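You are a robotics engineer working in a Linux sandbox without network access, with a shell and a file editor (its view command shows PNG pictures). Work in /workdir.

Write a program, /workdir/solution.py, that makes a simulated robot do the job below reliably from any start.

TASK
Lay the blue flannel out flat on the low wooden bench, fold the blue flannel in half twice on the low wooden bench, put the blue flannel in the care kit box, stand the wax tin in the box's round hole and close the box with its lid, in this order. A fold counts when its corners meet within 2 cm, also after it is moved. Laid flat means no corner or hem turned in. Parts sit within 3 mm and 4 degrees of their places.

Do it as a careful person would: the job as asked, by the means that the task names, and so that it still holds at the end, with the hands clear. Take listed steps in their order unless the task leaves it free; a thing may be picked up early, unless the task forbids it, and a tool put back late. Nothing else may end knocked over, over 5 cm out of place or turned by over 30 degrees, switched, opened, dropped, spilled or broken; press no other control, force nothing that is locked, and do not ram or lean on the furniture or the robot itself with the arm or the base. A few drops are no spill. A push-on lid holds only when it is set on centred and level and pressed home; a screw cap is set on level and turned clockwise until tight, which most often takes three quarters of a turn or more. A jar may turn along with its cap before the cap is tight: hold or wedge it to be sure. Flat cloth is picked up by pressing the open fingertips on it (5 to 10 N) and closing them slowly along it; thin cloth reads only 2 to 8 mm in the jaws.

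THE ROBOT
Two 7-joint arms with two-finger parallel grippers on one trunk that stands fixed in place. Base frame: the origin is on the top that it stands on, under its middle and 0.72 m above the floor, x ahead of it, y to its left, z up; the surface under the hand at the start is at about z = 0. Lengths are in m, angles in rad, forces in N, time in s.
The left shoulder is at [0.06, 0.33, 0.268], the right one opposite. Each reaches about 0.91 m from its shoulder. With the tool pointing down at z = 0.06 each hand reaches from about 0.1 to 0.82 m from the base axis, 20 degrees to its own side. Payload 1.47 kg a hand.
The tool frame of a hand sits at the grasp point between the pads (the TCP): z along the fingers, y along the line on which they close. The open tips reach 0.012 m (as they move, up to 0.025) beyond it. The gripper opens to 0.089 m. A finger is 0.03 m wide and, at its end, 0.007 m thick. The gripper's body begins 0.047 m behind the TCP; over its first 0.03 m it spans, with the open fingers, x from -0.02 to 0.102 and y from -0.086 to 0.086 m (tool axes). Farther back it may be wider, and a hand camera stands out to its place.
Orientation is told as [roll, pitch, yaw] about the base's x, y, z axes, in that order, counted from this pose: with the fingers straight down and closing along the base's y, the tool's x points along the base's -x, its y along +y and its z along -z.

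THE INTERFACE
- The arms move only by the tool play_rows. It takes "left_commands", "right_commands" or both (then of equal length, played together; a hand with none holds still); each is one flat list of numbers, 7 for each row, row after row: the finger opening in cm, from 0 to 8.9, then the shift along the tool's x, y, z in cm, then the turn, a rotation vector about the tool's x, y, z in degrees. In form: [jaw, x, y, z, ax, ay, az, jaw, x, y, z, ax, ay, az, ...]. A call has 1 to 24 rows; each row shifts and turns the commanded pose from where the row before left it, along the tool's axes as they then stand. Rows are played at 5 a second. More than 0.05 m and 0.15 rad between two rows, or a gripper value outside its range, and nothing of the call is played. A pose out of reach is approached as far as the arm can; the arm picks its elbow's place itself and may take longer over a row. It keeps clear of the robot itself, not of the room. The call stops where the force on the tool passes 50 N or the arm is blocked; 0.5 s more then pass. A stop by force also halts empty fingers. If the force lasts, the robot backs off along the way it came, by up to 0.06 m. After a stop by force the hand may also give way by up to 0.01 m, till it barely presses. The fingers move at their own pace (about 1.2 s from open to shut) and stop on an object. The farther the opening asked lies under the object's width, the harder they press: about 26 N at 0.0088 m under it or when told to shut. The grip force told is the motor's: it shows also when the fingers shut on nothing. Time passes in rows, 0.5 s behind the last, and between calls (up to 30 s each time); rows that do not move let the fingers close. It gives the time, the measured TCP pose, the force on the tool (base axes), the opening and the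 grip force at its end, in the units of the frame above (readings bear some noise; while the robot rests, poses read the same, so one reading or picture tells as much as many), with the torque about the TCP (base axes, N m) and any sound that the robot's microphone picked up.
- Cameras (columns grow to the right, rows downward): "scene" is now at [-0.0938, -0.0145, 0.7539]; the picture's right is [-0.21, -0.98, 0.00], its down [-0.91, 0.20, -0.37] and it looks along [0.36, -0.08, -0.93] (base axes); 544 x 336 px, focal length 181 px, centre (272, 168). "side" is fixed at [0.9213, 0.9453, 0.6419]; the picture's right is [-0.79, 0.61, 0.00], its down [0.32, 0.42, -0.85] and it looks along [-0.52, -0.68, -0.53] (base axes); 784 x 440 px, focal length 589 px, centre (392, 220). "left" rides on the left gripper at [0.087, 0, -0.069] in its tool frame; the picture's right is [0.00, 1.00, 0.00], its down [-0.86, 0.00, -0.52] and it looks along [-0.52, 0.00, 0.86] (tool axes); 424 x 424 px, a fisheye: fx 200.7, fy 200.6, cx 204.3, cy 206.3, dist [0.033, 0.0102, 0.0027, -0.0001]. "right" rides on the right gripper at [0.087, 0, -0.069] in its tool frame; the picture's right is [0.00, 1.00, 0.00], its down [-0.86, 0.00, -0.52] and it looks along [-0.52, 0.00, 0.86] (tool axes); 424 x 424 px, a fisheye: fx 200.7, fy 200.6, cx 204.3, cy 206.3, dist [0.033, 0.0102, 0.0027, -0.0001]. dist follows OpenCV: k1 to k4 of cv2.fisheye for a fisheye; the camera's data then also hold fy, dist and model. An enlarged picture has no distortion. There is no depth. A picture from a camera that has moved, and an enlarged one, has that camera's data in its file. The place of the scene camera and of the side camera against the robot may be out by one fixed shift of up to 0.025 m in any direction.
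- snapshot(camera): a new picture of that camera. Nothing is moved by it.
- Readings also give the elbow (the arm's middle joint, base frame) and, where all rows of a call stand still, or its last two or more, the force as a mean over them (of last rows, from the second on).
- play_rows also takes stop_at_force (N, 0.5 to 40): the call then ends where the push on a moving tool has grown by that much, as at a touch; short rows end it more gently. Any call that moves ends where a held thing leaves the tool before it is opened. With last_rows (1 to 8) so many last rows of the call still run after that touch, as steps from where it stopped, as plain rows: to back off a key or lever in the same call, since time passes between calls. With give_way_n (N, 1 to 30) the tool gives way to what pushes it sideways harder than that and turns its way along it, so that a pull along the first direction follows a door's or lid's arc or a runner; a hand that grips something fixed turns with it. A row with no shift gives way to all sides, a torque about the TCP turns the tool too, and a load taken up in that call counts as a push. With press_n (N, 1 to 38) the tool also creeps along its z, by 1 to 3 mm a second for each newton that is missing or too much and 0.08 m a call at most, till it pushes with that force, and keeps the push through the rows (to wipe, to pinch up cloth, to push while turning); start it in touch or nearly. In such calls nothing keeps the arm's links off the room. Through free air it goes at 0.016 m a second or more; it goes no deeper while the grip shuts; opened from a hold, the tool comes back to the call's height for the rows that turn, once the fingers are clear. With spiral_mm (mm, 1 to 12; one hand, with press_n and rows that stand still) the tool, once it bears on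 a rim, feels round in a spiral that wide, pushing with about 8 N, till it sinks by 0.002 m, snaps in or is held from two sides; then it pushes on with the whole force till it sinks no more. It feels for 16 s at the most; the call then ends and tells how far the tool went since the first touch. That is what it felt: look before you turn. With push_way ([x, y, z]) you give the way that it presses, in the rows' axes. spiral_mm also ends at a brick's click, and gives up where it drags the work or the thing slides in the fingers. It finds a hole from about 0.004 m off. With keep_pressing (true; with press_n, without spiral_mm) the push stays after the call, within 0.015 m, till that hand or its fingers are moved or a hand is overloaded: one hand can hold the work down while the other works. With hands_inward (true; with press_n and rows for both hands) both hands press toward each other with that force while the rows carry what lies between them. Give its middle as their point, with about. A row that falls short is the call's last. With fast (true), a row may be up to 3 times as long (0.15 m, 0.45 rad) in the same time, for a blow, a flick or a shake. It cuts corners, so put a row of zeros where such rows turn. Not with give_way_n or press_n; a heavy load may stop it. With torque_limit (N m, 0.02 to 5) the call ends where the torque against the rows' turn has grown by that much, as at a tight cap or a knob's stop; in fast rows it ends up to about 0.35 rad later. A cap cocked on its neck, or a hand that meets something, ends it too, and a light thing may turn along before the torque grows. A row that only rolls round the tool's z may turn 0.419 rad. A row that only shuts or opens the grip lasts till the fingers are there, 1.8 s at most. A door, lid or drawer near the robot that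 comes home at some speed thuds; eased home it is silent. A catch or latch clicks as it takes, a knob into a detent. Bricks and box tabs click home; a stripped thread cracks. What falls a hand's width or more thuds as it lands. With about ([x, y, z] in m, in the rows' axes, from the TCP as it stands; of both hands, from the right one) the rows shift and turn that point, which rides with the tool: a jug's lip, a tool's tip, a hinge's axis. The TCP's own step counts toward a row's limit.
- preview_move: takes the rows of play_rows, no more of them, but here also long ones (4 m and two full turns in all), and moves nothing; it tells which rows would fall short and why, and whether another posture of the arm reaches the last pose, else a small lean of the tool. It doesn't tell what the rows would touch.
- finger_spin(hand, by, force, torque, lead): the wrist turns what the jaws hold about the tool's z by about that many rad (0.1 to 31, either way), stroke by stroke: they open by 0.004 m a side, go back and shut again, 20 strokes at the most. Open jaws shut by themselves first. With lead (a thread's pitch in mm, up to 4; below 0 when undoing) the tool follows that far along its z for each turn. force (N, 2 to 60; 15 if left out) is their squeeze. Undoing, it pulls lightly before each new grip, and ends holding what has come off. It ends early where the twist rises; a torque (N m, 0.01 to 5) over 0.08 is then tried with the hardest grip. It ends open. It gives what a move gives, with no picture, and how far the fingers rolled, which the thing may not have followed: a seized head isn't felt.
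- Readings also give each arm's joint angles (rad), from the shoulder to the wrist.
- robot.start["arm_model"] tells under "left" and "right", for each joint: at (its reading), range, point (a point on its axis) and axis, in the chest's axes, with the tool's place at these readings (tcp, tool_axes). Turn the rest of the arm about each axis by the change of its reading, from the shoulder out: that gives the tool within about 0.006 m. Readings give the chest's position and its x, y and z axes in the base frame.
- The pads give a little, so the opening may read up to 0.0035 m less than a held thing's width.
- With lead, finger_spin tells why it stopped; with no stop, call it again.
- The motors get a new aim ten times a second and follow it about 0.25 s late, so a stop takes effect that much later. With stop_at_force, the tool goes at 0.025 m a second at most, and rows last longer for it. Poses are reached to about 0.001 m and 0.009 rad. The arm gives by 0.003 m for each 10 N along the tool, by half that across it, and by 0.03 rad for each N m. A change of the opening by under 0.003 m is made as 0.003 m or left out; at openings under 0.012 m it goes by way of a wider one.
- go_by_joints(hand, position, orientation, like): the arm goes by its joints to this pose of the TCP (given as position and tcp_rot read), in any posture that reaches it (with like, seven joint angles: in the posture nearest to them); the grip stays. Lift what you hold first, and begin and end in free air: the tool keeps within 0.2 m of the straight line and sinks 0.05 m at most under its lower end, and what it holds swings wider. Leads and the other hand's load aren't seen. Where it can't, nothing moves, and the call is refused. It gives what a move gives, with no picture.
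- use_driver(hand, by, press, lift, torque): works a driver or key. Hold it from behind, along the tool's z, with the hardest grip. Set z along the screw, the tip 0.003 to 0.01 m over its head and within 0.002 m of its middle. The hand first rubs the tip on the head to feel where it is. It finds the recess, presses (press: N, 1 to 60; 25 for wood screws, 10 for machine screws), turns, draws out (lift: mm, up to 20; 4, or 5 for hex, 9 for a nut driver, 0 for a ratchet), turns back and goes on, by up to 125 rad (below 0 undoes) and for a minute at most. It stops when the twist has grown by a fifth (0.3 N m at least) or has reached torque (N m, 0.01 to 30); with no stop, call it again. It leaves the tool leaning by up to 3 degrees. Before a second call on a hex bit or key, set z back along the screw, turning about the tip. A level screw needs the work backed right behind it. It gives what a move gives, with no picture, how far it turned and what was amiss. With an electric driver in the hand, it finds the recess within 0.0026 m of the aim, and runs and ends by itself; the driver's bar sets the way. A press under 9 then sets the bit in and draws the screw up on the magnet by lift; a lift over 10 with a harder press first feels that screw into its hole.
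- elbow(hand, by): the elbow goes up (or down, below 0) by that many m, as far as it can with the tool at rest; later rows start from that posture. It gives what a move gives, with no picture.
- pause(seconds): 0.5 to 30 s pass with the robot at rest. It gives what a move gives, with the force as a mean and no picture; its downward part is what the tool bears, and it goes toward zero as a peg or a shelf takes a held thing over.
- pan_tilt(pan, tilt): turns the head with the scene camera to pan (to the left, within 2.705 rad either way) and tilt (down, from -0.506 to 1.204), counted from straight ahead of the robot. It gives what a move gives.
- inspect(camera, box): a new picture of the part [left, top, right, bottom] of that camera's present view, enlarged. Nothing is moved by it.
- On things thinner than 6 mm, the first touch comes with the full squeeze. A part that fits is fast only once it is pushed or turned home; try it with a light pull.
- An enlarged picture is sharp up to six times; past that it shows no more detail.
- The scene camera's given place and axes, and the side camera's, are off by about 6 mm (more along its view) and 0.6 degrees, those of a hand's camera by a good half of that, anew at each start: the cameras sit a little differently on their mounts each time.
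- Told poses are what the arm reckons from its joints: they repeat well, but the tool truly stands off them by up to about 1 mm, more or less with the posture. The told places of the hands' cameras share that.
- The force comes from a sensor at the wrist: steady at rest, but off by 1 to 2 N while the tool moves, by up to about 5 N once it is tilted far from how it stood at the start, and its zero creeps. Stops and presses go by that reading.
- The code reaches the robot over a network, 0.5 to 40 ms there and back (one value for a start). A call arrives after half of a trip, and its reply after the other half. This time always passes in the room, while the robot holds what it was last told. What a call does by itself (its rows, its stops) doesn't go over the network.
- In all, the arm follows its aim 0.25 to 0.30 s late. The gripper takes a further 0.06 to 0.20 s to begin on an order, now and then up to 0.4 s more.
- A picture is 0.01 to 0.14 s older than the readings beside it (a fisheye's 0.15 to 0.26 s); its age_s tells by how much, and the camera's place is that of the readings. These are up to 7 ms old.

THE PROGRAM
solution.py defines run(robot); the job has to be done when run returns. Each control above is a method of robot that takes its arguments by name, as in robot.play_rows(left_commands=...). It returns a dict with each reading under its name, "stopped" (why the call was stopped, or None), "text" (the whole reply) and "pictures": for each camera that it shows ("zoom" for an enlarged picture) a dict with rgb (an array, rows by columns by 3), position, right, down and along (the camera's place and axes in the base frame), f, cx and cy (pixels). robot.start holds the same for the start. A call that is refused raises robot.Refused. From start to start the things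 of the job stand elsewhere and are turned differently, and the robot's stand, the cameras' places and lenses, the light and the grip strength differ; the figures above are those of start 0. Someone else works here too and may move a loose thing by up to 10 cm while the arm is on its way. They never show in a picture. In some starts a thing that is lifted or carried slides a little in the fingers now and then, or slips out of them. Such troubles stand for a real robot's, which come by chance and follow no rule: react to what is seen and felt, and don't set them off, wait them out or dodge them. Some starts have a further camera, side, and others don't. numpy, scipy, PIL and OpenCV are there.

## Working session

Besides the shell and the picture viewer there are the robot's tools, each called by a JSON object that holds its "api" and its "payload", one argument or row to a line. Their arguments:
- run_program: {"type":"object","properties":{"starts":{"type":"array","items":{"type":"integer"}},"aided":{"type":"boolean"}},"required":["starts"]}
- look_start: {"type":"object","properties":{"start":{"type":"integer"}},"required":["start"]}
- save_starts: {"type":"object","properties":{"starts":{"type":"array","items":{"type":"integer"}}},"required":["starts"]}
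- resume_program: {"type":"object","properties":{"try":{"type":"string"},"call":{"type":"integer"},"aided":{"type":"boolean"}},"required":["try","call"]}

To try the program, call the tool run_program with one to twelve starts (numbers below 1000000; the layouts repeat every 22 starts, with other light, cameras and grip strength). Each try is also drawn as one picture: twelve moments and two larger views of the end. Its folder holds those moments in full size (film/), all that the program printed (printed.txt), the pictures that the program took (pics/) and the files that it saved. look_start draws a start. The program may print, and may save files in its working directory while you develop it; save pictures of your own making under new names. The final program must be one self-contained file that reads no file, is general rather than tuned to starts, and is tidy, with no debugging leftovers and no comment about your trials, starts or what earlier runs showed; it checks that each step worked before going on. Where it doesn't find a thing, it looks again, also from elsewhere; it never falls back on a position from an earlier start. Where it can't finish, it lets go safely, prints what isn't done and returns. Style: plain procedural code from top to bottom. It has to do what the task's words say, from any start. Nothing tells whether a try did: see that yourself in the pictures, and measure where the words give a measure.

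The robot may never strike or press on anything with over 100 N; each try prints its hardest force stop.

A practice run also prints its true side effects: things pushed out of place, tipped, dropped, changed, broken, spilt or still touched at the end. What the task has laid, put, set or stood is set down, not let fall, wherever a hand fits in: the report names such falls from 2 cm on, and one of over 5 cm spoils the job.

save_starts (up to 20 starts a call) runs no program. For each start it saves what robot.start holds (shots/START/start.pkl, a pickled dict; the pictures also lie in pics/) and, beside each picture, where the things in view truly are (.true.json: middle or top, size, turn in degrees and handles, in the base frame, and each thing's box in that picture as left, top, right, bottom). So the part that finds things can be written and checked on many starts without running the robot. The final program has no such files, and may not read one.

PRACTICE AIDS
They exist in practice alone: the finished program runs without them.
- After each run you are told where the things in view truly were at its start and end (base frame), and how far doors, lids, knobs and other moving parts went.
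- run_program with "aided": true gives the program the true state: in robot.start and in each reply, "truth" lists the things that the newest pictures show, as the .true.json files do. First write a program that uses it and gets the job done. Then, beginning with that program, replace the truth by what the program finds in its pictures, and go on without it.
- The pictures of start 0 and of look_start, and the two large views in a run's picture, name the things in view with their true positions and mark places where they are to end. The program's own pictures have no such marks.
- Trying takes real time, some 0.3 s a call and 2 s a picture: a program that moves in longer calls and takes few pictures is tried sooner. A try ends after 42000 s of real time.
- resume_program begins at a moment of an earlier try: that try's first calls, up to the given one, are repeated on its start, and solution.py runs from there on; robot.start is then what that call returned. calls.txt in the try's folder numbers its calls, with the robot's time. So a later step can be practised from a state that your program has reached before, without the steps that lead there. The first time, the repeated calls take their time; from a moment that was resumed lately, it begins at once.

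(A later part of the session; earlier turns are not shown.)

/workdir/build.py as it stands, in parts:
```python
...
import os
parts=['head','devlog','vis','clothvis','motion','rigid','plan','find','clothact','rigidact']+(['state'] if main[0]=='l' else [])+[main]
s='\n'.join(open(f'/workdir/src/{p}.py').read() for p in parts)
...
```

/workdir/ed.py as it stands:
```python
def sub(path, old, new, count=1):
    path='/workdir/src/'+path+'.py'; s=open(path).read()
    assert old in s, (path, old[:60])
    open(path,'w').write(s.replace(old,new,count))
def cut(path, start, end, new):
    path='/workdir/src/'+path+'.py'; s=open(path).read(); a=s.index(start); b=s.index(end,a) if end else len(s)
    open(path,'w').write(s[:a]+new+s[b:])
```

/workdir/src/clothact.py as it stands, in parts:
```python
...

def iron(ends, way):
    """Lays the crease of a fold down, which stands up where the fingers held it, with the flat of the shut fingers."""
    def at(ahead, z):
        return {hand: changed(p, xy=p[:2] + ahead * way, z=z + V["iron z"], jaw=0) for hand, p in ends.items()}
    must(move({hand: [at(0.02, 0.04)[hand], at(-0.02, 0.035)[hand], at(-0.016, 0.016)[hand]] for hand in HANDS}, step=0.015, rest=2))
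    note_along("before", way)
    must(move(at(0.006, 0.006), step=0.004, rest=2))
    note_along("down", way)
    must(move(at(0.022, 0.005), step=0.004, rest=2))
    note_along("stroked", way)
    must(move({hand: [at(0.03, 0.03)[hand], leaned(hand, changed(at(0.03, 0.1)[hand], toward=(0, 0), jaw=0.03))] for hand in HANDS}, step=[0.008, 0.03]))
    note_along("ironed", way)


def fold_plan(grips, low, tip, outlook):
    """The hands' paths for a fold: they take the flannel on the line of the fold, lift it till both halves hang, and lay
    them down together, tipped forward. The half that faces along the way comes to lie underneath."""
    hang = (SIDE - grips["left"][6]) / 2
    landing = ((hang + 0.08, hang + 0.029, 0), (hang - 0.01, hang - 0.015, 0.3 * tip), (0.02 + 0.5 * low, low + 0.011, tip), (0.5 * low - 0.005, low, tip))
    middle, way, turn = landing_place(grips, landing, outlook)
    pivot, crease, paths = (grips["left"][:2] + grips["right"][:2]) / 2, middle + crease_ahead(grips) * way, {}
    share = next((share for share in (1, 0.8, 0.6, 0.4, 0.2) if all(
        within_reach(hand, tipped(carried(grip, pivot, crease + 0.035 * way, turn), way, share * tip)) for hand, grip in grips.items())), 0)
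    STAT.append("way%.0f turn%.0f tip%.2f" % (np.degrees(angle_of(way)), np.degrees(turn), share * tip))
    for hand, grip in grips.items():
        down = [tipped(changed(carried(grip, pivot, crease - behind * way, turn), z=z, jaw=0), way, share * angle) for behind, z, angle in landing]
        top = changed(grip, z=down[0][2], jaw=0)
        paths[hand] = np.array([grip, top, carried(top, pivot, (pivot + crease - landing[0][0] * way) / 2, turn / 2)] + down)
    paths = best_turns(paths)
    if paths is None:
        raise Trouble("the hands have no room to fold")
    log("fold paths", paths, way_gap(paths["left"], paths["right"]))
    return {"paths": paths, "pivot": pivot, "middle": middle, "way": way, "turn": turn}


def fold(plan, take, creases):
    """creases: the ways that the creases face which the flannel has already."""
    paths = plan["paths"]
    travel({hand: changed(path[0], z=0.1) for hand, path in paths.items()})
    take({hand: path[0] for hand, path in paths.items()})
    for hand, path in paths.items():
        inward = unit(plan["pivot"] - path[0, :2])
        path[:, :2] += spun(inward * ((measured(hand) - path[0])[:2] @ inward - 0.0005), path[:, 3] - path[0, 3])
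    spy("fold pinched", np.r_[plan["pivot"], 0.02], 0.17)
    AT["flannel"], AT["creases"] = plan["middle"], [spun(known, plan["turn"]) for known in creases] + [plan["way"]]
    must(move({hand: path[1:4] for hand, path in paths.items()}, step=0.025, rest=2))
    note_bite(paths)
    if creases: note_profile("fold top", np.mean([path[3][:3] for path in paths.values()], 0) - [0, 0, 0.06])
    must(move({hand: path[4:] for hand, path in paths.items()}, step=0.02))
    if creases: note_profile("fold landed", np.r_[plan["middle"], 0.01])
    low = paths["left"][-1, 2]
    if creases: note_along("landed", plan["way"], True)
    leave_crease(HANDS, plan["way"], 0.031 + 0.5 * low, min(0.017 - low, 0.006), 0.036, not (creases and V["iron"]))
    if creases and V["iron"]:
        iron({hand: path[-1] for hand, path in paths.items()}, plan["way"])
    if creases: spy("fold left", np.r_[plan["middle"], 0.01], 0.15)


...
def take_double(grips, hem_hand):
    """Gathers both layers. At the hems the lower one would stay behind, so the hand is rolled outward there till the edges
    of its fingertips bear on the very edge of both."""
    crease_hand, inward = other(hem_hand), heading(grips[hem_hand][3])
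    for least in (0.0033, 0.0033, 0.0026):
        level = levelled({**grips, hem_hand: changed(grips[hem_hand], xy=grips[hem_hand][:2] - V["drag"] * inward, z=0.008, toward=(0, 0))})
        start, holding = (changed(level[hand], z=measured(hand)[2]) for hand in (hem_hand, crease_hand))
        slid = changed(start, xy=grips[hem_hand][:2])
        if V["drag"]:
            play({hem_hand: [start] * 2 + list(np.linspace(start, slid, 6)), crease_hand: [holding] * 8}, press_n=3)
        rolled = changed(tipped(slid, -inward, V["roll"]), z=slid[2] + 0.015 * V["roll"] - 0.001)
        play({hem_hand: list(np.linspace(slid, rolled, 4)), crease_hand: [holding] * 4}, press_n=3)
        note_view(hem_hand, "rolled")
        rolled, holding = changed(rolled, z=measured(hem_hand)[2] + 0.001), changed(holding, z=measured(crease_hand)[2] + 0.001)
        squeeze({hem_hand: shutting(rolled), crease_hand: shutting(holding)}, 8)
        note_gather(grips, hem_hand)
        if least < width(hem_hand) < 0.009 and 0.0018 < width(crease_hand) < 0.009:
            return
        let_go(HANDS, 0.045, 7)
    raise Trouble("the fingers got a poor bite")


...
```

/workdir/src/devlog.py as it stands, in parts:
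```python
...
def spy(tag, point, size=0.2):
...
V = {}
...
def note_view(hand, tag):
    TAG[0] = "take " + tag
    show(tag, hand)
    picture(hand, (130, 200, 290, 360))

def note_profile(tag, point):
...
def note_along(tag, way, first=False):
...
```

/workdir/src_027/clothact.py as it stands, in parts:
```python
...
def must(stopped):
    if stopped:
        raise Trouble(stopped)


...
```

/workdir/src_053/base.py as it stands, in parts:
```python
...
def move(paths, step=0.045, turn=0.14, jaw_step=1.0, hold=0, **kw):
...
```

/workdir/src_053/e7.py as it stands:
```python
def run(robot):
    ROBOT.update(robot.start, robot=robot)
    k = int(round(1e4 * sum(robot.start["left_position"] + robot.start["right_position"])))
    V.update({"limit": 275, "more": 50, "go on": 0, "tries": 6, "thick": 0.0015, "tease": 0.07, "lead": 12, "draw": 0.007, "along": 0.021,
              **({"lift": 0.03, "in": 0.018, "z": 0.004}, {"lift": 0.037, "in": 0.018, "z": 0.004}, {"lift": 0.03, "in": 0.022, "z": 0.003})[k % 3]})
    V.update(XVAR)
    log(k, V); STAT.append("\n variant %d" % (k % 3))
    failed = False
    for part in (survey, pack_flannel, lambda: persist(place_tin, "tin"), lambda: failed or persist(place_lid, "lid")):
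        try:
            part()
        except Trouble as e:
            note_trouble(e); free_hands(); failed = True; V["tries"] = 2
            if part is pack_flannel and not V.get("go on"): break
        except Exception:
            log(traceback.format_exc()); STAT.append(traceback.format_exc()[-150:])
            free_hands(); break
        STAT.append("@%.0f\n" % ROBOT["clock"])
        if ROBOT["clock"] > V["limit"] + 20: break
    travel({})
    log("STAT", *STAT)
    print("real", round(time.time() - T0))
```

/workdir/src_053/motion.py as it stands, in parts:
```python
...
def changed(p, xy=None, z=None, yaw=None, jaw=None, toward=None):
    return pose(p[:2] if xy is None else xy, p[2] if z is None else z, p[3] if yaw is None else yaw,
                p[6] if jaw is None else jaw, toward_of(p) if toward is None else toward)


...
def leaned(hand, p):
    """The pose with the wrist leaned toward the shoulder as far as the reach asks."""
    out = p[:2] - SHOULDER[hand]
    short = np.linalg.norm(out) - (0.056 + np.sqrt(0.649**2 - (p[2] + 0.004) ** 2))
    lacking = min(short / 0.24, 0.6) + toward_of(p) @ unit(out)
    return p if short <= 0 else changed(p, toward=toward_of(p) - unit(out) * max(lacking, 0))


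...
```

View /tmp/b.png

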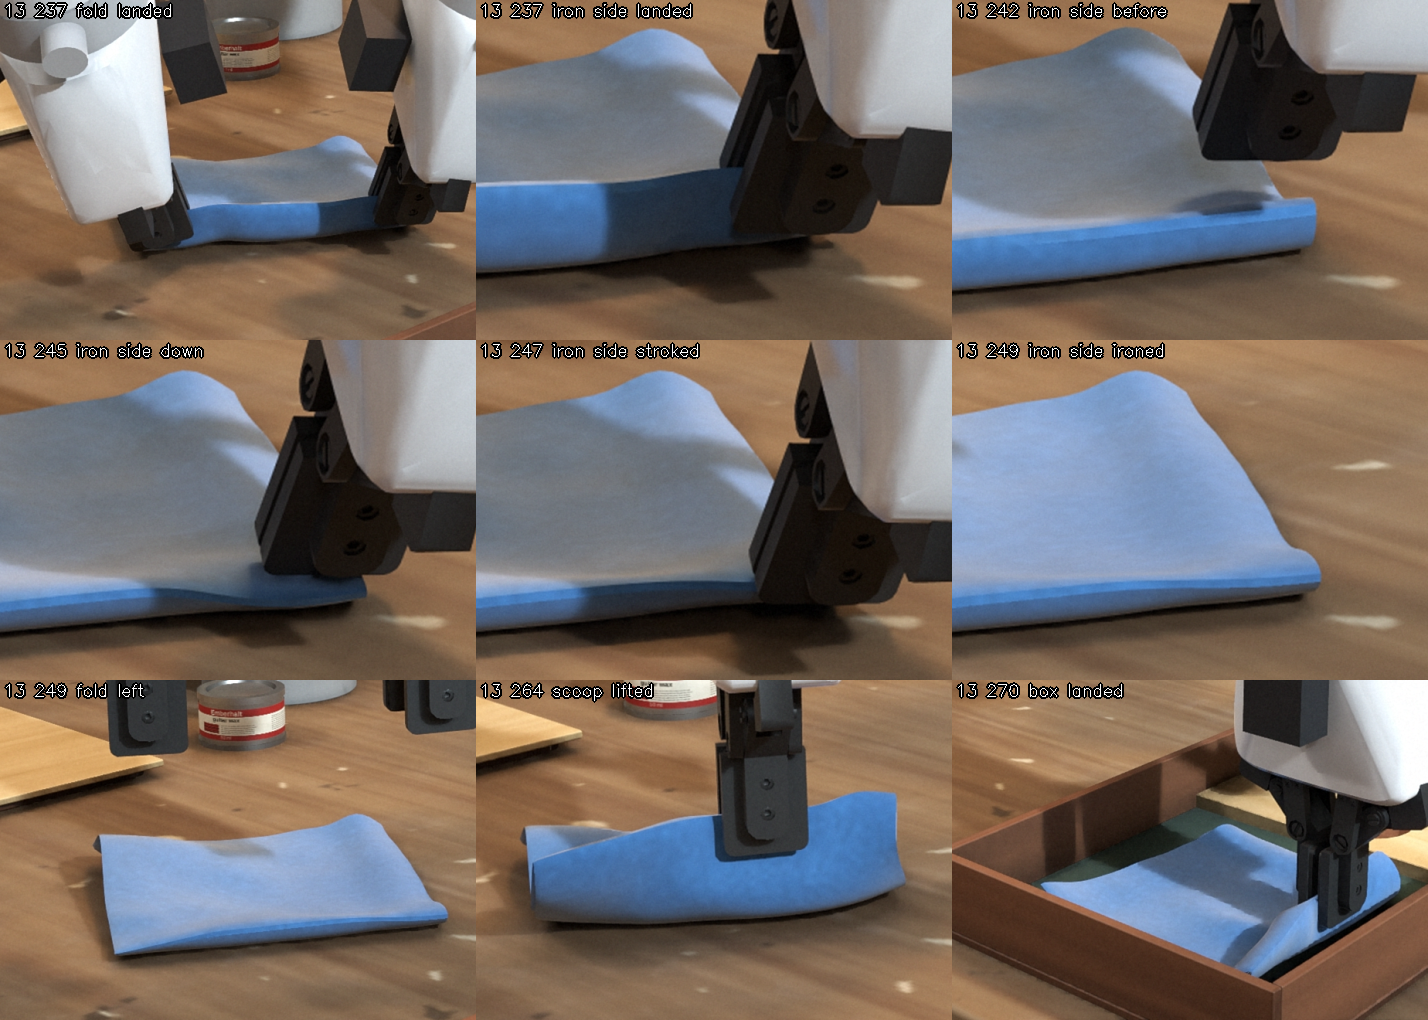

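View /tmp/a.png

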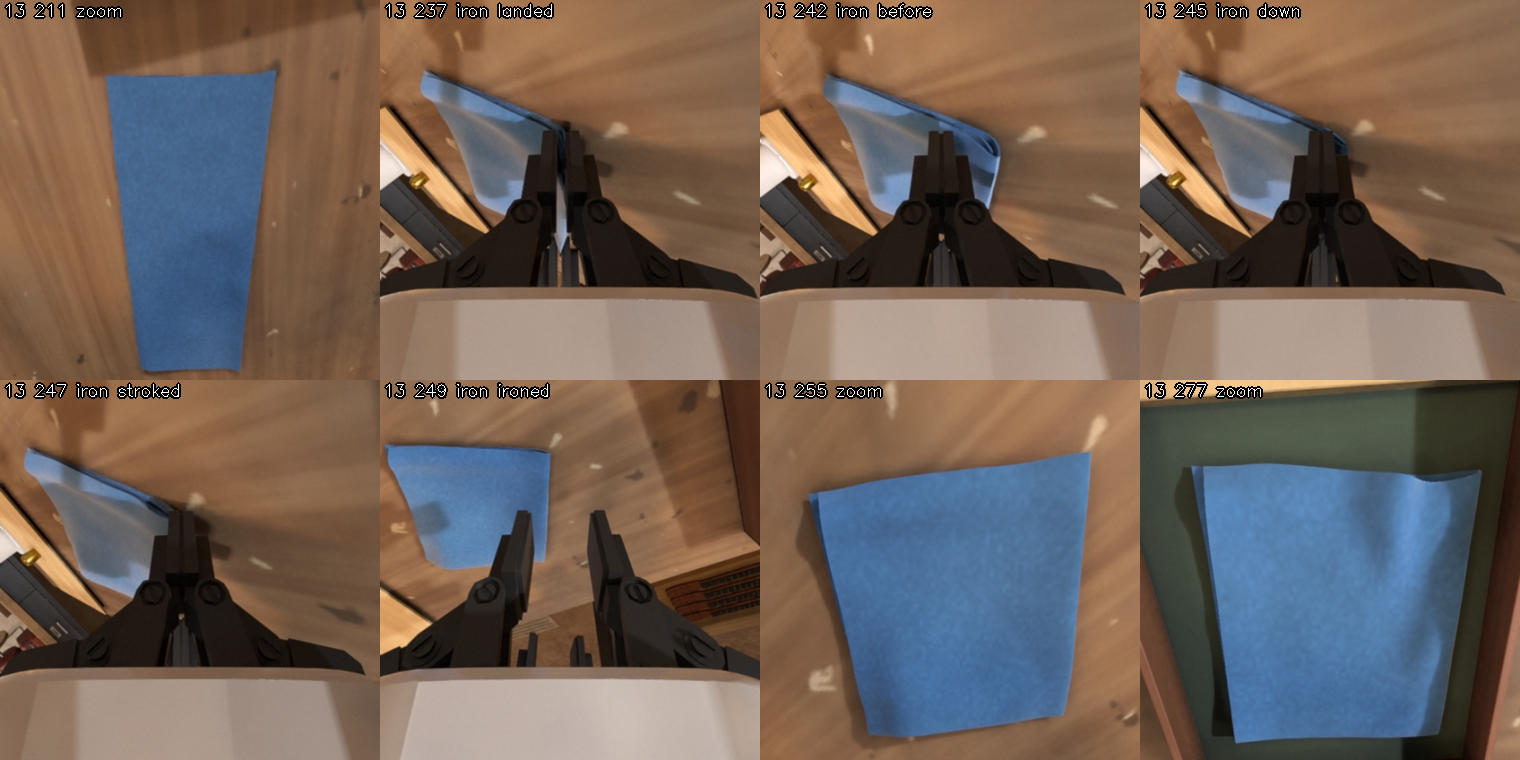

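```bash
cd /workdir && cat > /tmp/e.py <<'EOF'
from ed import *
cut('clothact','def iron(ends, way):','def fold_plan(','''def iron(ends, way):
    """Lays down the crease of a fold with the flat of the shut fingers. While it stands up, the layers lie shifted."""
    paths = {hand: [changed(p, xy=p[:2] + ahead * way, z=z, jaw=0)
                    for ahead, z in ((0.02, 0.045), (-0.02, 0.04), (-0.016, 0.021), (0.006, 0.01), (0.02, 0.009), (0.03, 0.035))] for hand, p in ends.items()}
    must(move({hand: path + [leaned(hand, changed(path[-1], z=0.1, toward=(0, 0), jaw=0.03))] for hand, path in paths.items()},
              step=[0.015, 0.015, 0.007, 0.004, 0.004, 0.008, 0.03]))


''')
sub('clothact','''    if creases: note_profile("fold landed", np.r_[plan["middle"], 0.01])
''','')
sub('clothact','''    if creases and V["iron"]:
        iron({hand: path[-1] for hand, path in paths.items()}, plan["way"])
    if creases: spy("fold left", np.r_[plan["middle"], 0.01], 0.15)''','''    if creases:
        iron({hand: path[-1] for hand, path in paths.items()}, plan["way"])
    if creases: note_along("ironed", plan["way"])''')
sub('clothact','''not (creases and V["iron"]))''','''not creases)''')
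sub('clothact','''        note_view(hem_hand, "rolled")
''','')
sub('e7','''V.update({"limit": 275, "more": 50, "go on": 0, "tries": 6, "thick": 0.0015, "tease": 0.07, "lead": 12, "draw": 0.007, "along": 0.021,
              **({"lift": 0.03, "in": 0.018, "z": 0.004}, {"lift": 0.037, "in": 0.018, "z": 0.004}, {"lift": 0.03, "in": 0.022, "z": 0.003})[k % 3]})''',
'''V.update({"limit": 290, "more": 55, "go on": 0, "tries": 10, "thick": 0.0015, "tease": 0.07, "lead": 12, "draw": 0.007, "along": 0.021,
              "in": 0.010, "roll": 0.15, "low": 0.0125, "tip": 0.55, "spy": 1, "drag": (0, 0, 0.006)[k % 3]})''')
EOF
PYTHONPATH=. python3 /tmp/e.py && python3 build.py e7 && sed -n '/^def fold(/,/^def take_single/p' src/clothact.py && cat mock.py | head -60 && timeout 500 python3 mock.py 3 | tail -5
```

```text
def fold(plan, take, creases):
    """creases: the ways that the creases face which the flannel has already."""
    paths = plan["paths"]
    travel({hand: changed(path[0], z=0.1) for hand, path in paths.items()})
    take({hand: path[0] for hand, path in paths.items()})
    for hand, path in paths.items():
        inward = unit(plan["pivot"] - path[0, :2])
        path[:, :2] += spun(inward * ((measured(hand) - path[0])[:2] @ inward - 0.0005), path[:, 3] - path[0, 3])
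    spy("fold pinched", np.r_[plan["pivot"], 0.02], 0.17)
    AT["flannel"], AT["creases"] = plan["middle"], [spun(known, plan["turn"]) for known in creases] + [plan["way"]]
    must(move({hand: path[1:4] for hand, path in paths.items()}, step=0.025, rest=2))
    note_bite(paths)
    if creases: note_profile("fold top", np.mean([path[3][:3] for path in paths.values()], 0) - [0, 0, 0.06])
    must(move({hand: path[4:] for hand, path in paths.items()}, step=0.02))
    low = paths["left"][-1, 2]
    if creases: note_along("landed", plan["way"], True)
    leave_crease(HANDS, plan["way"], 0.031 + 0.5 * low, min(0.017 - low, 0.006), 0.036, not creases)
    if creases:
        iron({hand: path[-1] for hand, path in paths.items()}, plan["way"])
    if creases: note_along("ironed", plan["way"])


def take_single(grips):
"""Kinematic stand-in for the robot with a crude renderer: lets all code paths run and checks row limits."""
import sys,pickle,numpy as np,glob,json,os,cv2
from scipy.spatial.transform import Rotation as Rot
R0=np.diag([-1.,1,-1])
rng=np.random.default_rng(0)
TEX=1+0.12*cv2.GaussianBlur(rng.normal(size=(1600,1600)),(0,0),2)*5
def H(a): return np.array([np.cos(a),np.sin(a)])
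def rect(c,yaw,a,b): u,v=H(yaw)*a/2,H(yaw+np.pi/2)*b/2; return np.array([u+v,v-u,-u-v,u-v])+c[:2]
class Mock:
    class Refused(Exception): pass
    def __init__(s,i):
        s.start=pickle.load(open(f'/workdir/shots/{i}/start.pkl','rb')); th={}
        for f in glob.glob(f'/workdir/shots/{i}/pics/*.true.json'):
            for t in json.load(open(f))['things']: th[t['name']]=t
        s.r={k:v for k,v in s.start.items() if k!='pictures'}
        s.box=np.r_[np.array(th['care kit box inside']['top'][:2])+[-.0248,.0248],np.pi/4,0]
        s.lid=np.r_[th['maple box lid']['centre'][:2],np.radians(th['maple box lid']['yaw']),0]; s.tin=np.r_[th['red wax tin']['centre'][:2],0,0]
        oc=np.array(th['blue flannel']['own_corners'])[:,:2]; d=oc[2]-oc[3]; n=np.array([d[1],-d[0]])/np.linalg.norm(d)*0.13
        s.cloth=np.array([oc[3]+n,oc[2]+n,oc[2],oc[3]]); s.own=None; s.held=None; s.cam=s.start['pictures']['left']; s.tell(); s.start['truth']=s.r['truth']; s.start['pictures']={}
    def tell(s):
        oc=np.c_[s.cloth if s.own is None else s.own,[0]*4]
        s.r['truth']=[dict(name='blue flannel',own_corners=oc.tolist(),centre=[*s.cloth.mean(0),0],top_z=.01,lies_open=.99)]+[dict(name=n,centre=[*p[:2],p[3]],yaw=np.degrees(p[2]),tilt=0) for n,p in(('care kit box',s.box),('maple box lid',s.lid),('red wax tin',s.tin))]
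    def pose(s,h): return np.array(s.r[h+'_position']),Rot.from_euler('xyz',s.r[h+'_tcp_rot']).as_matrix()@R0
    def play_rows(s,fast=False,**k):
        s.r['stopped']=None
        for h in('left','right'):
            if h+'_commands' not in k: continue
            rows=np.array(k[h+'_commands']).reshape(-1,7); assert len(rows)<=24
            p,R=s.pose(h); q=list(s.r[h+'_joint angles']); sh=np.array([.06,.33 if h=='left' else -.33]); q[2]=0
            for r in rows:
                m=3 if fast else 1
                assert np.linalg.norm(r[1:4])<=5*m and np.radians(np.linalg.norm(r[4:]))<=.15*m and 0<=r[0]<=8.9,r
                a0=np.arctan2(*(p[:2]-sh)[::-1]); dp=R@r[1:4]/100; p=p+dp;R=R@Rot.from_rotvec(r[4:],degrees=True).as_matrix()
                q[6]+=(-np.radians(r[6])-(np.arctan2(*(p[:2]-sh)[::-1])-a0))*(1 if h=='left' else -1)
                w=p-0.0*R[:,2]-0.3*R[:,2]; d=np.linalg.norm([np.linalg.norm(w[:2]-sh)-0.076,w[2]-0.321])
                if d>0.655 or abs(q[6])>3.05: print('  !! out of range',h,p.round(3),round(d,3),round(q[6],2))
                if h=='left':
                    if s.held is not None: s.held+=[dp[0],dp[1],-np.radians(r[6]),dp[2]]
                    if r[0]>0.1: s.held=None
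                    elif s.held is None:
                        for t in(s.tin,s.lid):
                            if np.linalg.norm(t[:2]-p[:2])<.01 and p[2]<t[3]+.05: s.held=t
            if k.get('stop_at_force') in (3,4) and h=='left':
                dz=(0.053 if s.held is s.lid else 0.018 if s.held is s.tin else 0.048 if s.lid[3]>0.02 else 0.037)+0.025-p[2]; p=p+[0,0,dz]
                if s.held is not None: s.held[3]+=dz
            if k.get('press_n') and p[2]<0.04: p[2]=0.0263
            s.r[h+'_position']=list(p);s.r[h+'_tcp_rot']=list(Rot.from_matrix(R@R0).as_euler('xyz'));s.r[h+'_joint angles']=q
            s.r[h+'_grip_width']=max(rows[-1,0]/100,.004 if (k.get('press_n') or 9)>6 else .0025) if s.held is None or h=='right' else (.051 if s.held is s.tin else .02);s.r[h+'_grasp_force']=25
        s.r['clock']+=len(rows)*.2+.5
        return dict(s.r,pictures={})
    def go_by_joints(s,hand,position,orientation,like):
        p0,R0_=s.pose(hand); s.r['stopped']=None; s.r[hand+'_joint angles']=list(like); s.r[hand+'_position']=list(position); s.r[hand+'_tcp_rot']=list(orientation); s.r['clock']+=1.5
        p,R=s.pose(hand); sh=np.array([.06,.33 if hand=='left' else -.33]); w=p-0.3*R[:,2]; d=np.linalg.norm([np.linalg.norm(w[:2]-sh)-0.076,w[2]-0.321])
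        if d>0.655 or abs(like[6])>3.05: print('  !! joints out of range',hand,p.round(3),round(d,3),round(like[6],2))
        if hand=='left' and s.held is not None: s.held+=[*(p-p0)[:2],np.arctan2(R[1,0],R[0,0])-np.arctan2(R0_[1,0],R0_[0,0]),(p-p0)[2]]
        return dict(s.r,pictures={})
    def pause(s,seconds): return dict(s.r,pictures={})
    def camera(s,h):
        p,R=s.pose(h); al=np.array([-.52,0,.854]); return dict(s.cam,position=p+R@[.087,0,-.069],right=R[:,1],along=R@al,down=R@np.cross(al,[0,1,0]))
    def render(s,c):
 217s s2 a0.24 [150 150 150 150] o0.99 z10: 0(-75 75 z0) 1(75 75 z0) 2(75 -75 z0) 3(-75 -75 z0) dress5 stop F0.0 
 229s s2 a0.24 [150 150 150 150] o0.99 z10: 0(-75 75 z0) 1(75 75 z0) 2(75 -75 z0) 3(-75 -75 z0) @231
 l51.0 held x-0.4 z-13.0 s1.15/1.48 touch-0.0 top18.0 tin off1.1 @263
 lid z10.4 t0.1 l20.0 held x-0.0 z0.1 a0.0 s1.00 touch0.0 lid z48.3 t0.0 top48.0 pressed48.0 @301
```

{"api": "run_program", "payload": {
  "starts": [44,45,48,51,52,53,55,56,57,60,61,63],
  "aided": true
}}

```text
start 44: the program ran to its end; ended at 375 s after 223 calls; force stops 0; side effects: none; picture: runs/056_start44/film.png
truly, at the start (base frame, m): blue flannel middle [0.418, 0.038, 0.019], its own corners [[0.378, -0.034, 0.003], [0.475, 0.015, 0.002], [0.465, 0.14, 0.003], [0.331, 0.003, 0.003]], 28% lying open; low wooden bench top [0.297, 0.099, 0.0], turned 45.0 degrees; care kit box inside top [0.711, 0.159, 0.005], turned 45.0 degrees; red wax tin middle [0.146, -0.088, 0.016], turned 47.0 degrees; maple box lid middle [0.263, -0.256, 0.018], turned 51.0 degrees; care kit box middle [0.686, 0.184, 0.022], turned 45.0 degrees
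truly, at the end (base frame, m): blue flannel middle [0.33, 0.102, 0.004], its own corners [[0.296, -0.091, 0.003], [0.522, 0.094, 0.002], [0.37, 0.281, 0.001], [0.209, 0.043, 0.001]], 76% lying open; low wooden bench top [0.297, 0.099, 0.0], turned 45.0 degrees; care kit box inside top [0.711, 0.159, 0.005], turned 45.0 degrees; red wax tin middle [0.146, -0.088, 0.016], turned 47.0 degrees; maple box lid middle [0.263, -0.256, 0.018], turned 51.0 degrees
real 2756

start 45: the program ran to its end; ended at 343 s after 206 calls; force stops 0; side effects: none; picture: runs/056_start45/film.png
truly, at the start (base frame, m): blue flannel middle [0.445, 0.057, 0.017], its own corners [[0.433, -0.042, 0.017], [0.512, 0.041, 0.001], [0.443, 0.183, 0.001], [0.349, 0.013, 0.002]], 29% lying open; low wooden bench top [0.297, 0.17, 0.0], turned 45.0 degrees; care kit box inside top [0.711, 0.23, 0.005], turned 45.0 degrees; red wax tin middle [0.124, -0.018, 0.016], turned 48.0 degrees; maple box lid middle [0.24, -0.173, 0.018], turned -57.0 degrees
truly, at the end (base frame, m): blue flannel middle [0.362, 0.142, 0.011], its own corners [[0.32, 0.197, 0.002], [0.47, 0.064, 0.002], [0.496, 0.074, 0.005], [0.353, 0.299, 0.001]], 42% lying open; low wooden bench top [0.297, 0.17, 0.0], turned 45.0 degrees; care kit box inside top [0.711, 0.23, 0.005], turned 45.0 degrees; red wax tin middle [0.124, -0.018, 0.016], turned 48.0 degrees; maple box lid middle [0.24, -0.173, 0.018], turned -57.0 degrees; care kit box middle [0.686, 0.255, 0.022], turned 45.0 degrees
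real 2615

start 48: the program ran to its end; ended at 350 s after 215 calls; force stops 0; side effects: none; picture: runs/056_start48/film.png
truly, at the start (base frame, m): blue flannel middle [0.422, 0.048, 0.018], its own corners [[0.391, -0.03, 0.001], [0.489, 0.018, 0.002], [0.463, 0.152, 0.001], [0.304, 0.021, 0.003]], 30% lying open; low wooden bench top [0.297, 0.17, 0.0], turned 45.0 degrees; care kit box inside top [0.711, 0.23, 0.005], turned 45.0 degrees; red wax tin middle [0.112, -0.02, 0.016], turned 52.0 degrees; maple box lid middle [0.215, -0.185, 0.018], turned 138.0 degrees; care kit box middle [0.686, 0.254, 0.022], turned 45.0 degrees
truly, at the end (base frame, m): blue flannel middle [0.316, 0.193, 0.012], its own corners [[0.287, 0.112, 0.002], [0.394, 0.309, 0.003], [0.41, 0.313, 0.002], [0.275, 0.159, 0.001]], 23% lying open; low wooden bench top [0.297, 0.17, 0.0], turned 45.0 degrees; care kit box inside top [0.711, 0.23, 0.005], turned 45.0 degrees; red wax tin middle [0.112, -0.02, 0.016], turned 52.0 degrees; maple box lid middle [0.215, -0.185, 0.018], turned 138.0 degrees; care kit box middle [0.686, 0.254, 0.022], turned 45.0 degrees
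real 2788

start 51: the program ran to its end; ended at 368 s after 228 calls; force stops 1, the hardest at 50 N; side effects: none; picture: runs/056_start51/film.png
truly, at the start (base frame, m): blue flannel middle [0.428, 0.034, 0.019], its own corners [[0.406, -0.042, 0.001], [0.485, 0.033, 0.002], [0.453, 0.134, 0.003], [0.337, -0.018, 0.003]], 28% lying open; low wooden bench top [0.297, 0.17, 0.0], turned 45.0 degrees; care kit box inside top [0.711, 0.23, 0.005], turned 45.0 degrees; red wax tin middle [0.124, -0.022, 0.016], turned 55.0 degrees; maple box lid middle [0.24, -0.205, 0.018], turned 54.0 degrees
truly, at the end (base frame, m): blue flannel middle [0.348, 0.15, 0.001], its own corners [[0.342, -0.051, 0.002], [0.551, 0.156, 0.001], [0.382, 0.324, 0.003], [0.173, 0.119, 0.012]], 81% lying open; low wooden bench top [0.297, 0.17, 0.0], turned 45.0 degrees; care kit box inside top [0.711, 0.23, 0.005], turned 45.0 degrees; red wax tin middle [0.124, -0.022, 0.016], turned 55.0 degrees; maple box lid middle [0.24, -0.205, 0.018], turned 54.0 degrees; care kit box middle [0.686, 0.254, 0.022], turned 45.0 degrees
real 2528

start 52: the program ran to its end; ended at 320 s after 208 calls; force stops 0; side effects: none; picture: runs/056_start52/film.png
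truly, at the start (base frame, m): blue flannel middle [0.428, 0.118, 0.017], its own corners [[0.395, 0.039, 0.005], [0.496, 0.082, 0.002], [0.485, 0.217, 0.001], [0.314, 0.088, 0.004]], 33% lying open; low wooden bench top [0.297, 0.17, 0.0], turned 45.0 degrees; care kit box inside top [0.711, 0.23, 0.005], turned 45.0 degrees; red wax tin middle [0.125, -0.038, 0.016], turned 53.0 degrees; maple box lid middle [0.244, -0.195, 0.018], turned -40.0 degrees; care kit box middle [0.686, 0.254, 0.022], turned 45.0 degrees
truly, at the end (base frame, m): blue flannel middle [0.698, 0.23, 0.009], its own corners [[0.595, 0.228, 0.008], [0.596, 0.234, 0.007], [0.6, 0.241, 0.006], [0.617, 0.229, 0.012]], 27% lying open; low wooden bench top [0.297, 0.17, 0.0], turned 45.0 degrees; care kit box inside top [0.711, 0.23, 0.005], turned 45.0 degrees; red wax tin middle [0.125, -0.038, 0.016], turned 53.0 degrees; maple box lid middle [0.244, -0.195, 0.018], turned -40.0 degrees; care kit box middle [0.686, 0.254, 0.022], turned 45.0 degrees
real 2053

start 53: the program ran to its end; ended at 323 s after 204 calls; force stops 0; side effects: none; picture: runs/056_start53/film.png
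truly, at the start (base frame, m): blue flannel middle [0.452, 0.018, 0.017], its own corners [[0.446, -0.073, 0.01], [0.518, 0.008, 0.001], [0.46, 0.121, 0.001], [0.353, -0.056, 0.002]], 30% lying open; low wooden bench top [0.297, 0.17, 0.0], turned 45.0 degrees; care kit box inside top [0.711, 0.23, 0.005], turned 45.0 degrees; red wax tin middle [0.13, -0.007, 0.016], turned 59.0 degrees; maple box lid middle [0.264, -0.189, 0.018], turned -18.0 degrees
truly, at the end (base frame, m): blue flannel middle [0.323, 0.155, 0.009], its own corners [[0.321, 0.185, 0.002], [0.396, 0.001, 0.002], [0.442, 0.116, 0.001], [0.281, 0.312, 0.001]], 45% lying open; low wooden bench top [0.297, 0.17, 0.0], turned 45.0 degrees; care kit box inside top [0.711, 0.23, 0.005], turned 45.0 degrees; red wax tin middle [0.13, -0.007, 0.016], turned 59.0 degrees; maple box lid middle [0.264, -0.189, 0.018], turned -18.0 degrees; care kit box middle [0.686, 0.255, 0.022], turned 45.0 degrees
real 2356

start 55: the program ran to its end; ended at 331 s after 216 calls; force stops 0; side effects: none; picture: runs/056_start55/film.png
truly, at the start (base frame, m): blue flannel middle [0.455, 0.08, 0.018], its own corners [[0.439, -0.001, 0.006], [0.512, 0.077, 0.001], [0.465, 0.193, 0.001], [0.364, 0.019, 0.004]], 30% lying open; low wooden bench top [0.297, 0.17, 0.0], turned 45.0 degrees; care kit box inside top [0.711, 0.23, 0.005], turned 45.0 degrees; red wax tin middle [0.124, -0.026, 0.016], turned 47.0 degrees; maple box lid middle [0.26, -0.179, 0.018], turned 114.0 degrees
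truly, at the end (base frame, m): blue flannel middle [0.702, 0.234, 0.009], its own corners [[0.6, 0.239, 0.01], [0.605, 0.238, 0.008], [0.604, 0.247, 0.008], [0.607, 0.249, 0.012]], 26% lying open; low wooden bench top [0.297, 0.17, 0.0], turned 45.0 degrees; care kit box inside top [0.711, 0.23, 0.005], turned 45.0 degrees; red wax tin middle [0.124, -0.026, 0.016], turned 47.0 degrees; maple box lid middle [0.23, -0.175, 0.018], turned 114.0 degrees; care kit box middle [0.686, 0.254, 0.022], turned 45.0 degrees
real 2131

start 56: the program ran to its end; ended at 334 s after 216 calls; force stops 0; side effects: none; picture: runs/056_start56/film.png
truly, at the start (base frame, m): blue flannel middle [0.47, 0.024, 0.017], its own corners [[0.439, -0.069, 0.006], [0.533, -0.004, 0.002], [0.523, 0.118, 0.016], [0.35, -0.02, 0.002]], 34% lying open; low wooden bench top [0.332, 0.134, 0.0], turned 45.0 degrees; care kit box inside top [0.746, 0.194, 0.005], turned 45.0 degrees; red wax tin middle [0.159, -0.041, 0.016], turned 52.0 degrees; maple box lid middle [0.28, -0.232, 0.018], turned -58.0 degrees; care kit box middle [0.721, 0.219, 0.022], turned 45.0 degrees
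truly, at the end (base frame, m): blue flannel middle [0.401, 0.098, 0.002], its own corners [[0.239, 0.078, 0.001], [0.49, 0.232, 0.001], [0.489, 0.238, 0.006], [0.241, 0.079, 0.011]], 52% lying open; low wooden bench top [0.332, 0.134, 0.0], turned 45.0 degrees; care kit box inside top [0.746, 0.195, 0.005], turned 45.0 degrees; red wax tin middle [0.159, -0.041, 0.016], turned 52.0 degrees; maple box lid middle [0.28, -0.235, 0.018], turned -59.0 degrees
real 1739

start 57: the program ran to its end; ended at 360 s after 224 calls; force stops 0; side effects: none; picture: runs/056_start57/film.png
truly, at the start (base frame, m): blue flannel middle [0.359, 0.099, 0.017], its own corners [[0.329, 0.005, 0.008], [0.42, 0.082, 0.002], [0.388, 0.195, 0.003], [0.25, 0.062, 0.002]], 28% lying open; low wooden bench top [0.297, 0.17, 0.0], turned 45.0 degrees; care kit box inside top [0.711, 0.23, 0.005], turned 45.0 degrees; red wax tin middle [0.126, -0.011, 0.016], turned 74.0 degrees; maple box lid middle [0.22, -0.222, 0.018], turned 43.0 degrees; care kit box middle [0.686, 0.255, 0.022], turned 45.0 degrees
truly, at the end (base frame, m): blue flannel middle [0.405, 0.168, 0.013], its own corners [[0.356, 0.13, 0.005], [0.437, 0.128, 0.001], [0.33, 0.155, 0.001], [0.359, 0.319, 0.003]], 38% lying open; low wooden bench top [0.297, 0.17, 0.0], turned 45.0 degrees; care kit box inside top [0.711, 0.23, 0.005], turned 45.0 degrees; red wax tin middle [0.126, -0.011, 0.016], turned 74.0 degrees; maple box lid middle [0.22, -0.222, 0.018], turned 43.0 degrees; care kit box middle [0.686, 0.255, 0.022], turned 45.0 degrees
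real 2572

start 60: the program ran to its end; ended at 341 s after 213 calls; force stops 0; side effects: none; picture: runs/056_start60/film.png
truly, at the start (base frame, m): blue flannel middle [0.466, 0.123, 0.018], its own corners [[0.442, 0.03, 0.017], [0.528, 0.11, 0.002], [0.445, 0.237, 0.001], [0.373, 0.084, 0.002]], 25% lying open; low wooden bench top [0.297, 0.17, 0.0], turned 45.0 degrees; care kit box inside top [0.711, 0.23, 0.005], turned 45.0 degrees; red wax tin middle [0.122, -0.017, 0.016], turned 72.0 degrees; maple box lid middle [0.218, -0.18, 0.018], turned 143.0 degrees
truly, at the end (base frame, m): blue flannel middle [0.314, 0.141, 0.013], its own corners [[0.313, 0.261, 0.001], [0.268, 0.071, 0.001], [0.265, 0.092, 0.003], [0.315, 0.253, 0.013]], 26% lying open; low wooden bench top [0.297, 0.17, 0.0], turned 45.0 degrees; care kit box inside top [0.711, 0.23, 0.005], turned 45.0 degrees; red wax tin middle [0.122, -0.017, 0.016], turned 72.0 degrees; maple box lid middle [0.218, -0.18, 0.018], turned 143.0 degrees; care kit box middle [0.686, 0.254, 0.022], turned 45.0 degrees
real 2540

start 61: the program ran to its end; ended at 305 s after 219 calls; force stops 0; side effects: none; picture: runs/056_start61/film.png
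truly, at the start (base frame, m): blue flannel middle [0.455, 0.062, 0.017], its own corners [[0.452, -0.009, 0.001], [0.529, 0.059, 0.002], [0.454, 0.166, 0.004], [0.364, 0.005, 0.003]], 30% lying open; low wooden bench top [0.297, 0.17, 0.0], turned 45.0 degrees; care kit box inside top [0.711, 0.23, 0.005], turned 45.0 degrees; red wax tin middle [0.112, -0.021, 0.016], turned 51.0 degrees; maple box lid middle [0.25, -0.18, 0.018], turned 116.0 degrees; care kit box middle [0.686, 0.255, 0.022], turned 45.0 degrees
truly, at the end (base frame, m): blue flannel middle [0.372, 0.254, 0.004], its own corners [[0.353, 0.049, 0.005], [0.55, 0.24, 0.002], [0.365, 0.404, 0.025], [0.199, 0.285, 0.011]], 84% lying open; low wooden bench top [0.297, 0.17, 0.0], turned 45.0 degrees; care kit box inside top [0.711, 0.23, 0.005], turned 45.0 degrees; red wax tin middle [0.112, -0.021, 0.016], turned 51.0 degrees; maple box lid middle [0.25, -0.18, 0.018], turned 116.0 degrees; care kit box middle [0.686, 0.255, 0.022], turned 45.0 degrees
real 1753

start 63: the program ran to its end; ended at 296 s after 186 calls; force stops 0; side effects: none; picture: runs/056_start63/film.png
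truly, at the start (base frame, m): blue flannel middle [0.397, 0.089, 0.02], its own corners [[0.34, 0.014, 0.004], [0.447, 0.05, 0.002], [0.472, 0.181, 0.001], [0.303, 0.084, 0.003]], 30% lying open; low wooden bench top [0.297, 0.17, 0.0], turned 45.0 degrees; care kit box inside top [0.711, 0.23, 0.005], turned 45.0 degrees; red wax tin middle [0.146, -0.015, 0.016], turned 47.0 degrees; maple box lid middle [0.211, -0.226, 0.018], turned 46.0 degrees; care kit box middle [0.686, 0.254, 0.022], turned 45.0 degrees
truly, at the end (base frame, m): blue flannel middle [0.71, 0.236, 0.009], its own corners [[0.608, 0.233, 0.008], [0.612, 0.232, 0.007], [0.614, 0.246, 0.006], [0.612, 0.244, 0.01]], 26% lying open; low wooden bench top [0.297, 0.17, 0.0], turned 45.0 degrees; care kit box inside top [0.711, 0.23, 0.005], turned 45.0 degrees; red wax tin middle [0.146, -0.015, 0.016], turned 47.0 degrees; maple box lid middle [0.211, -0.226, 0.018], turned 46.0 degrees; care kit box middle [0.686, 0.254, 0.022], turned 45.0 degrees
real 2005
```

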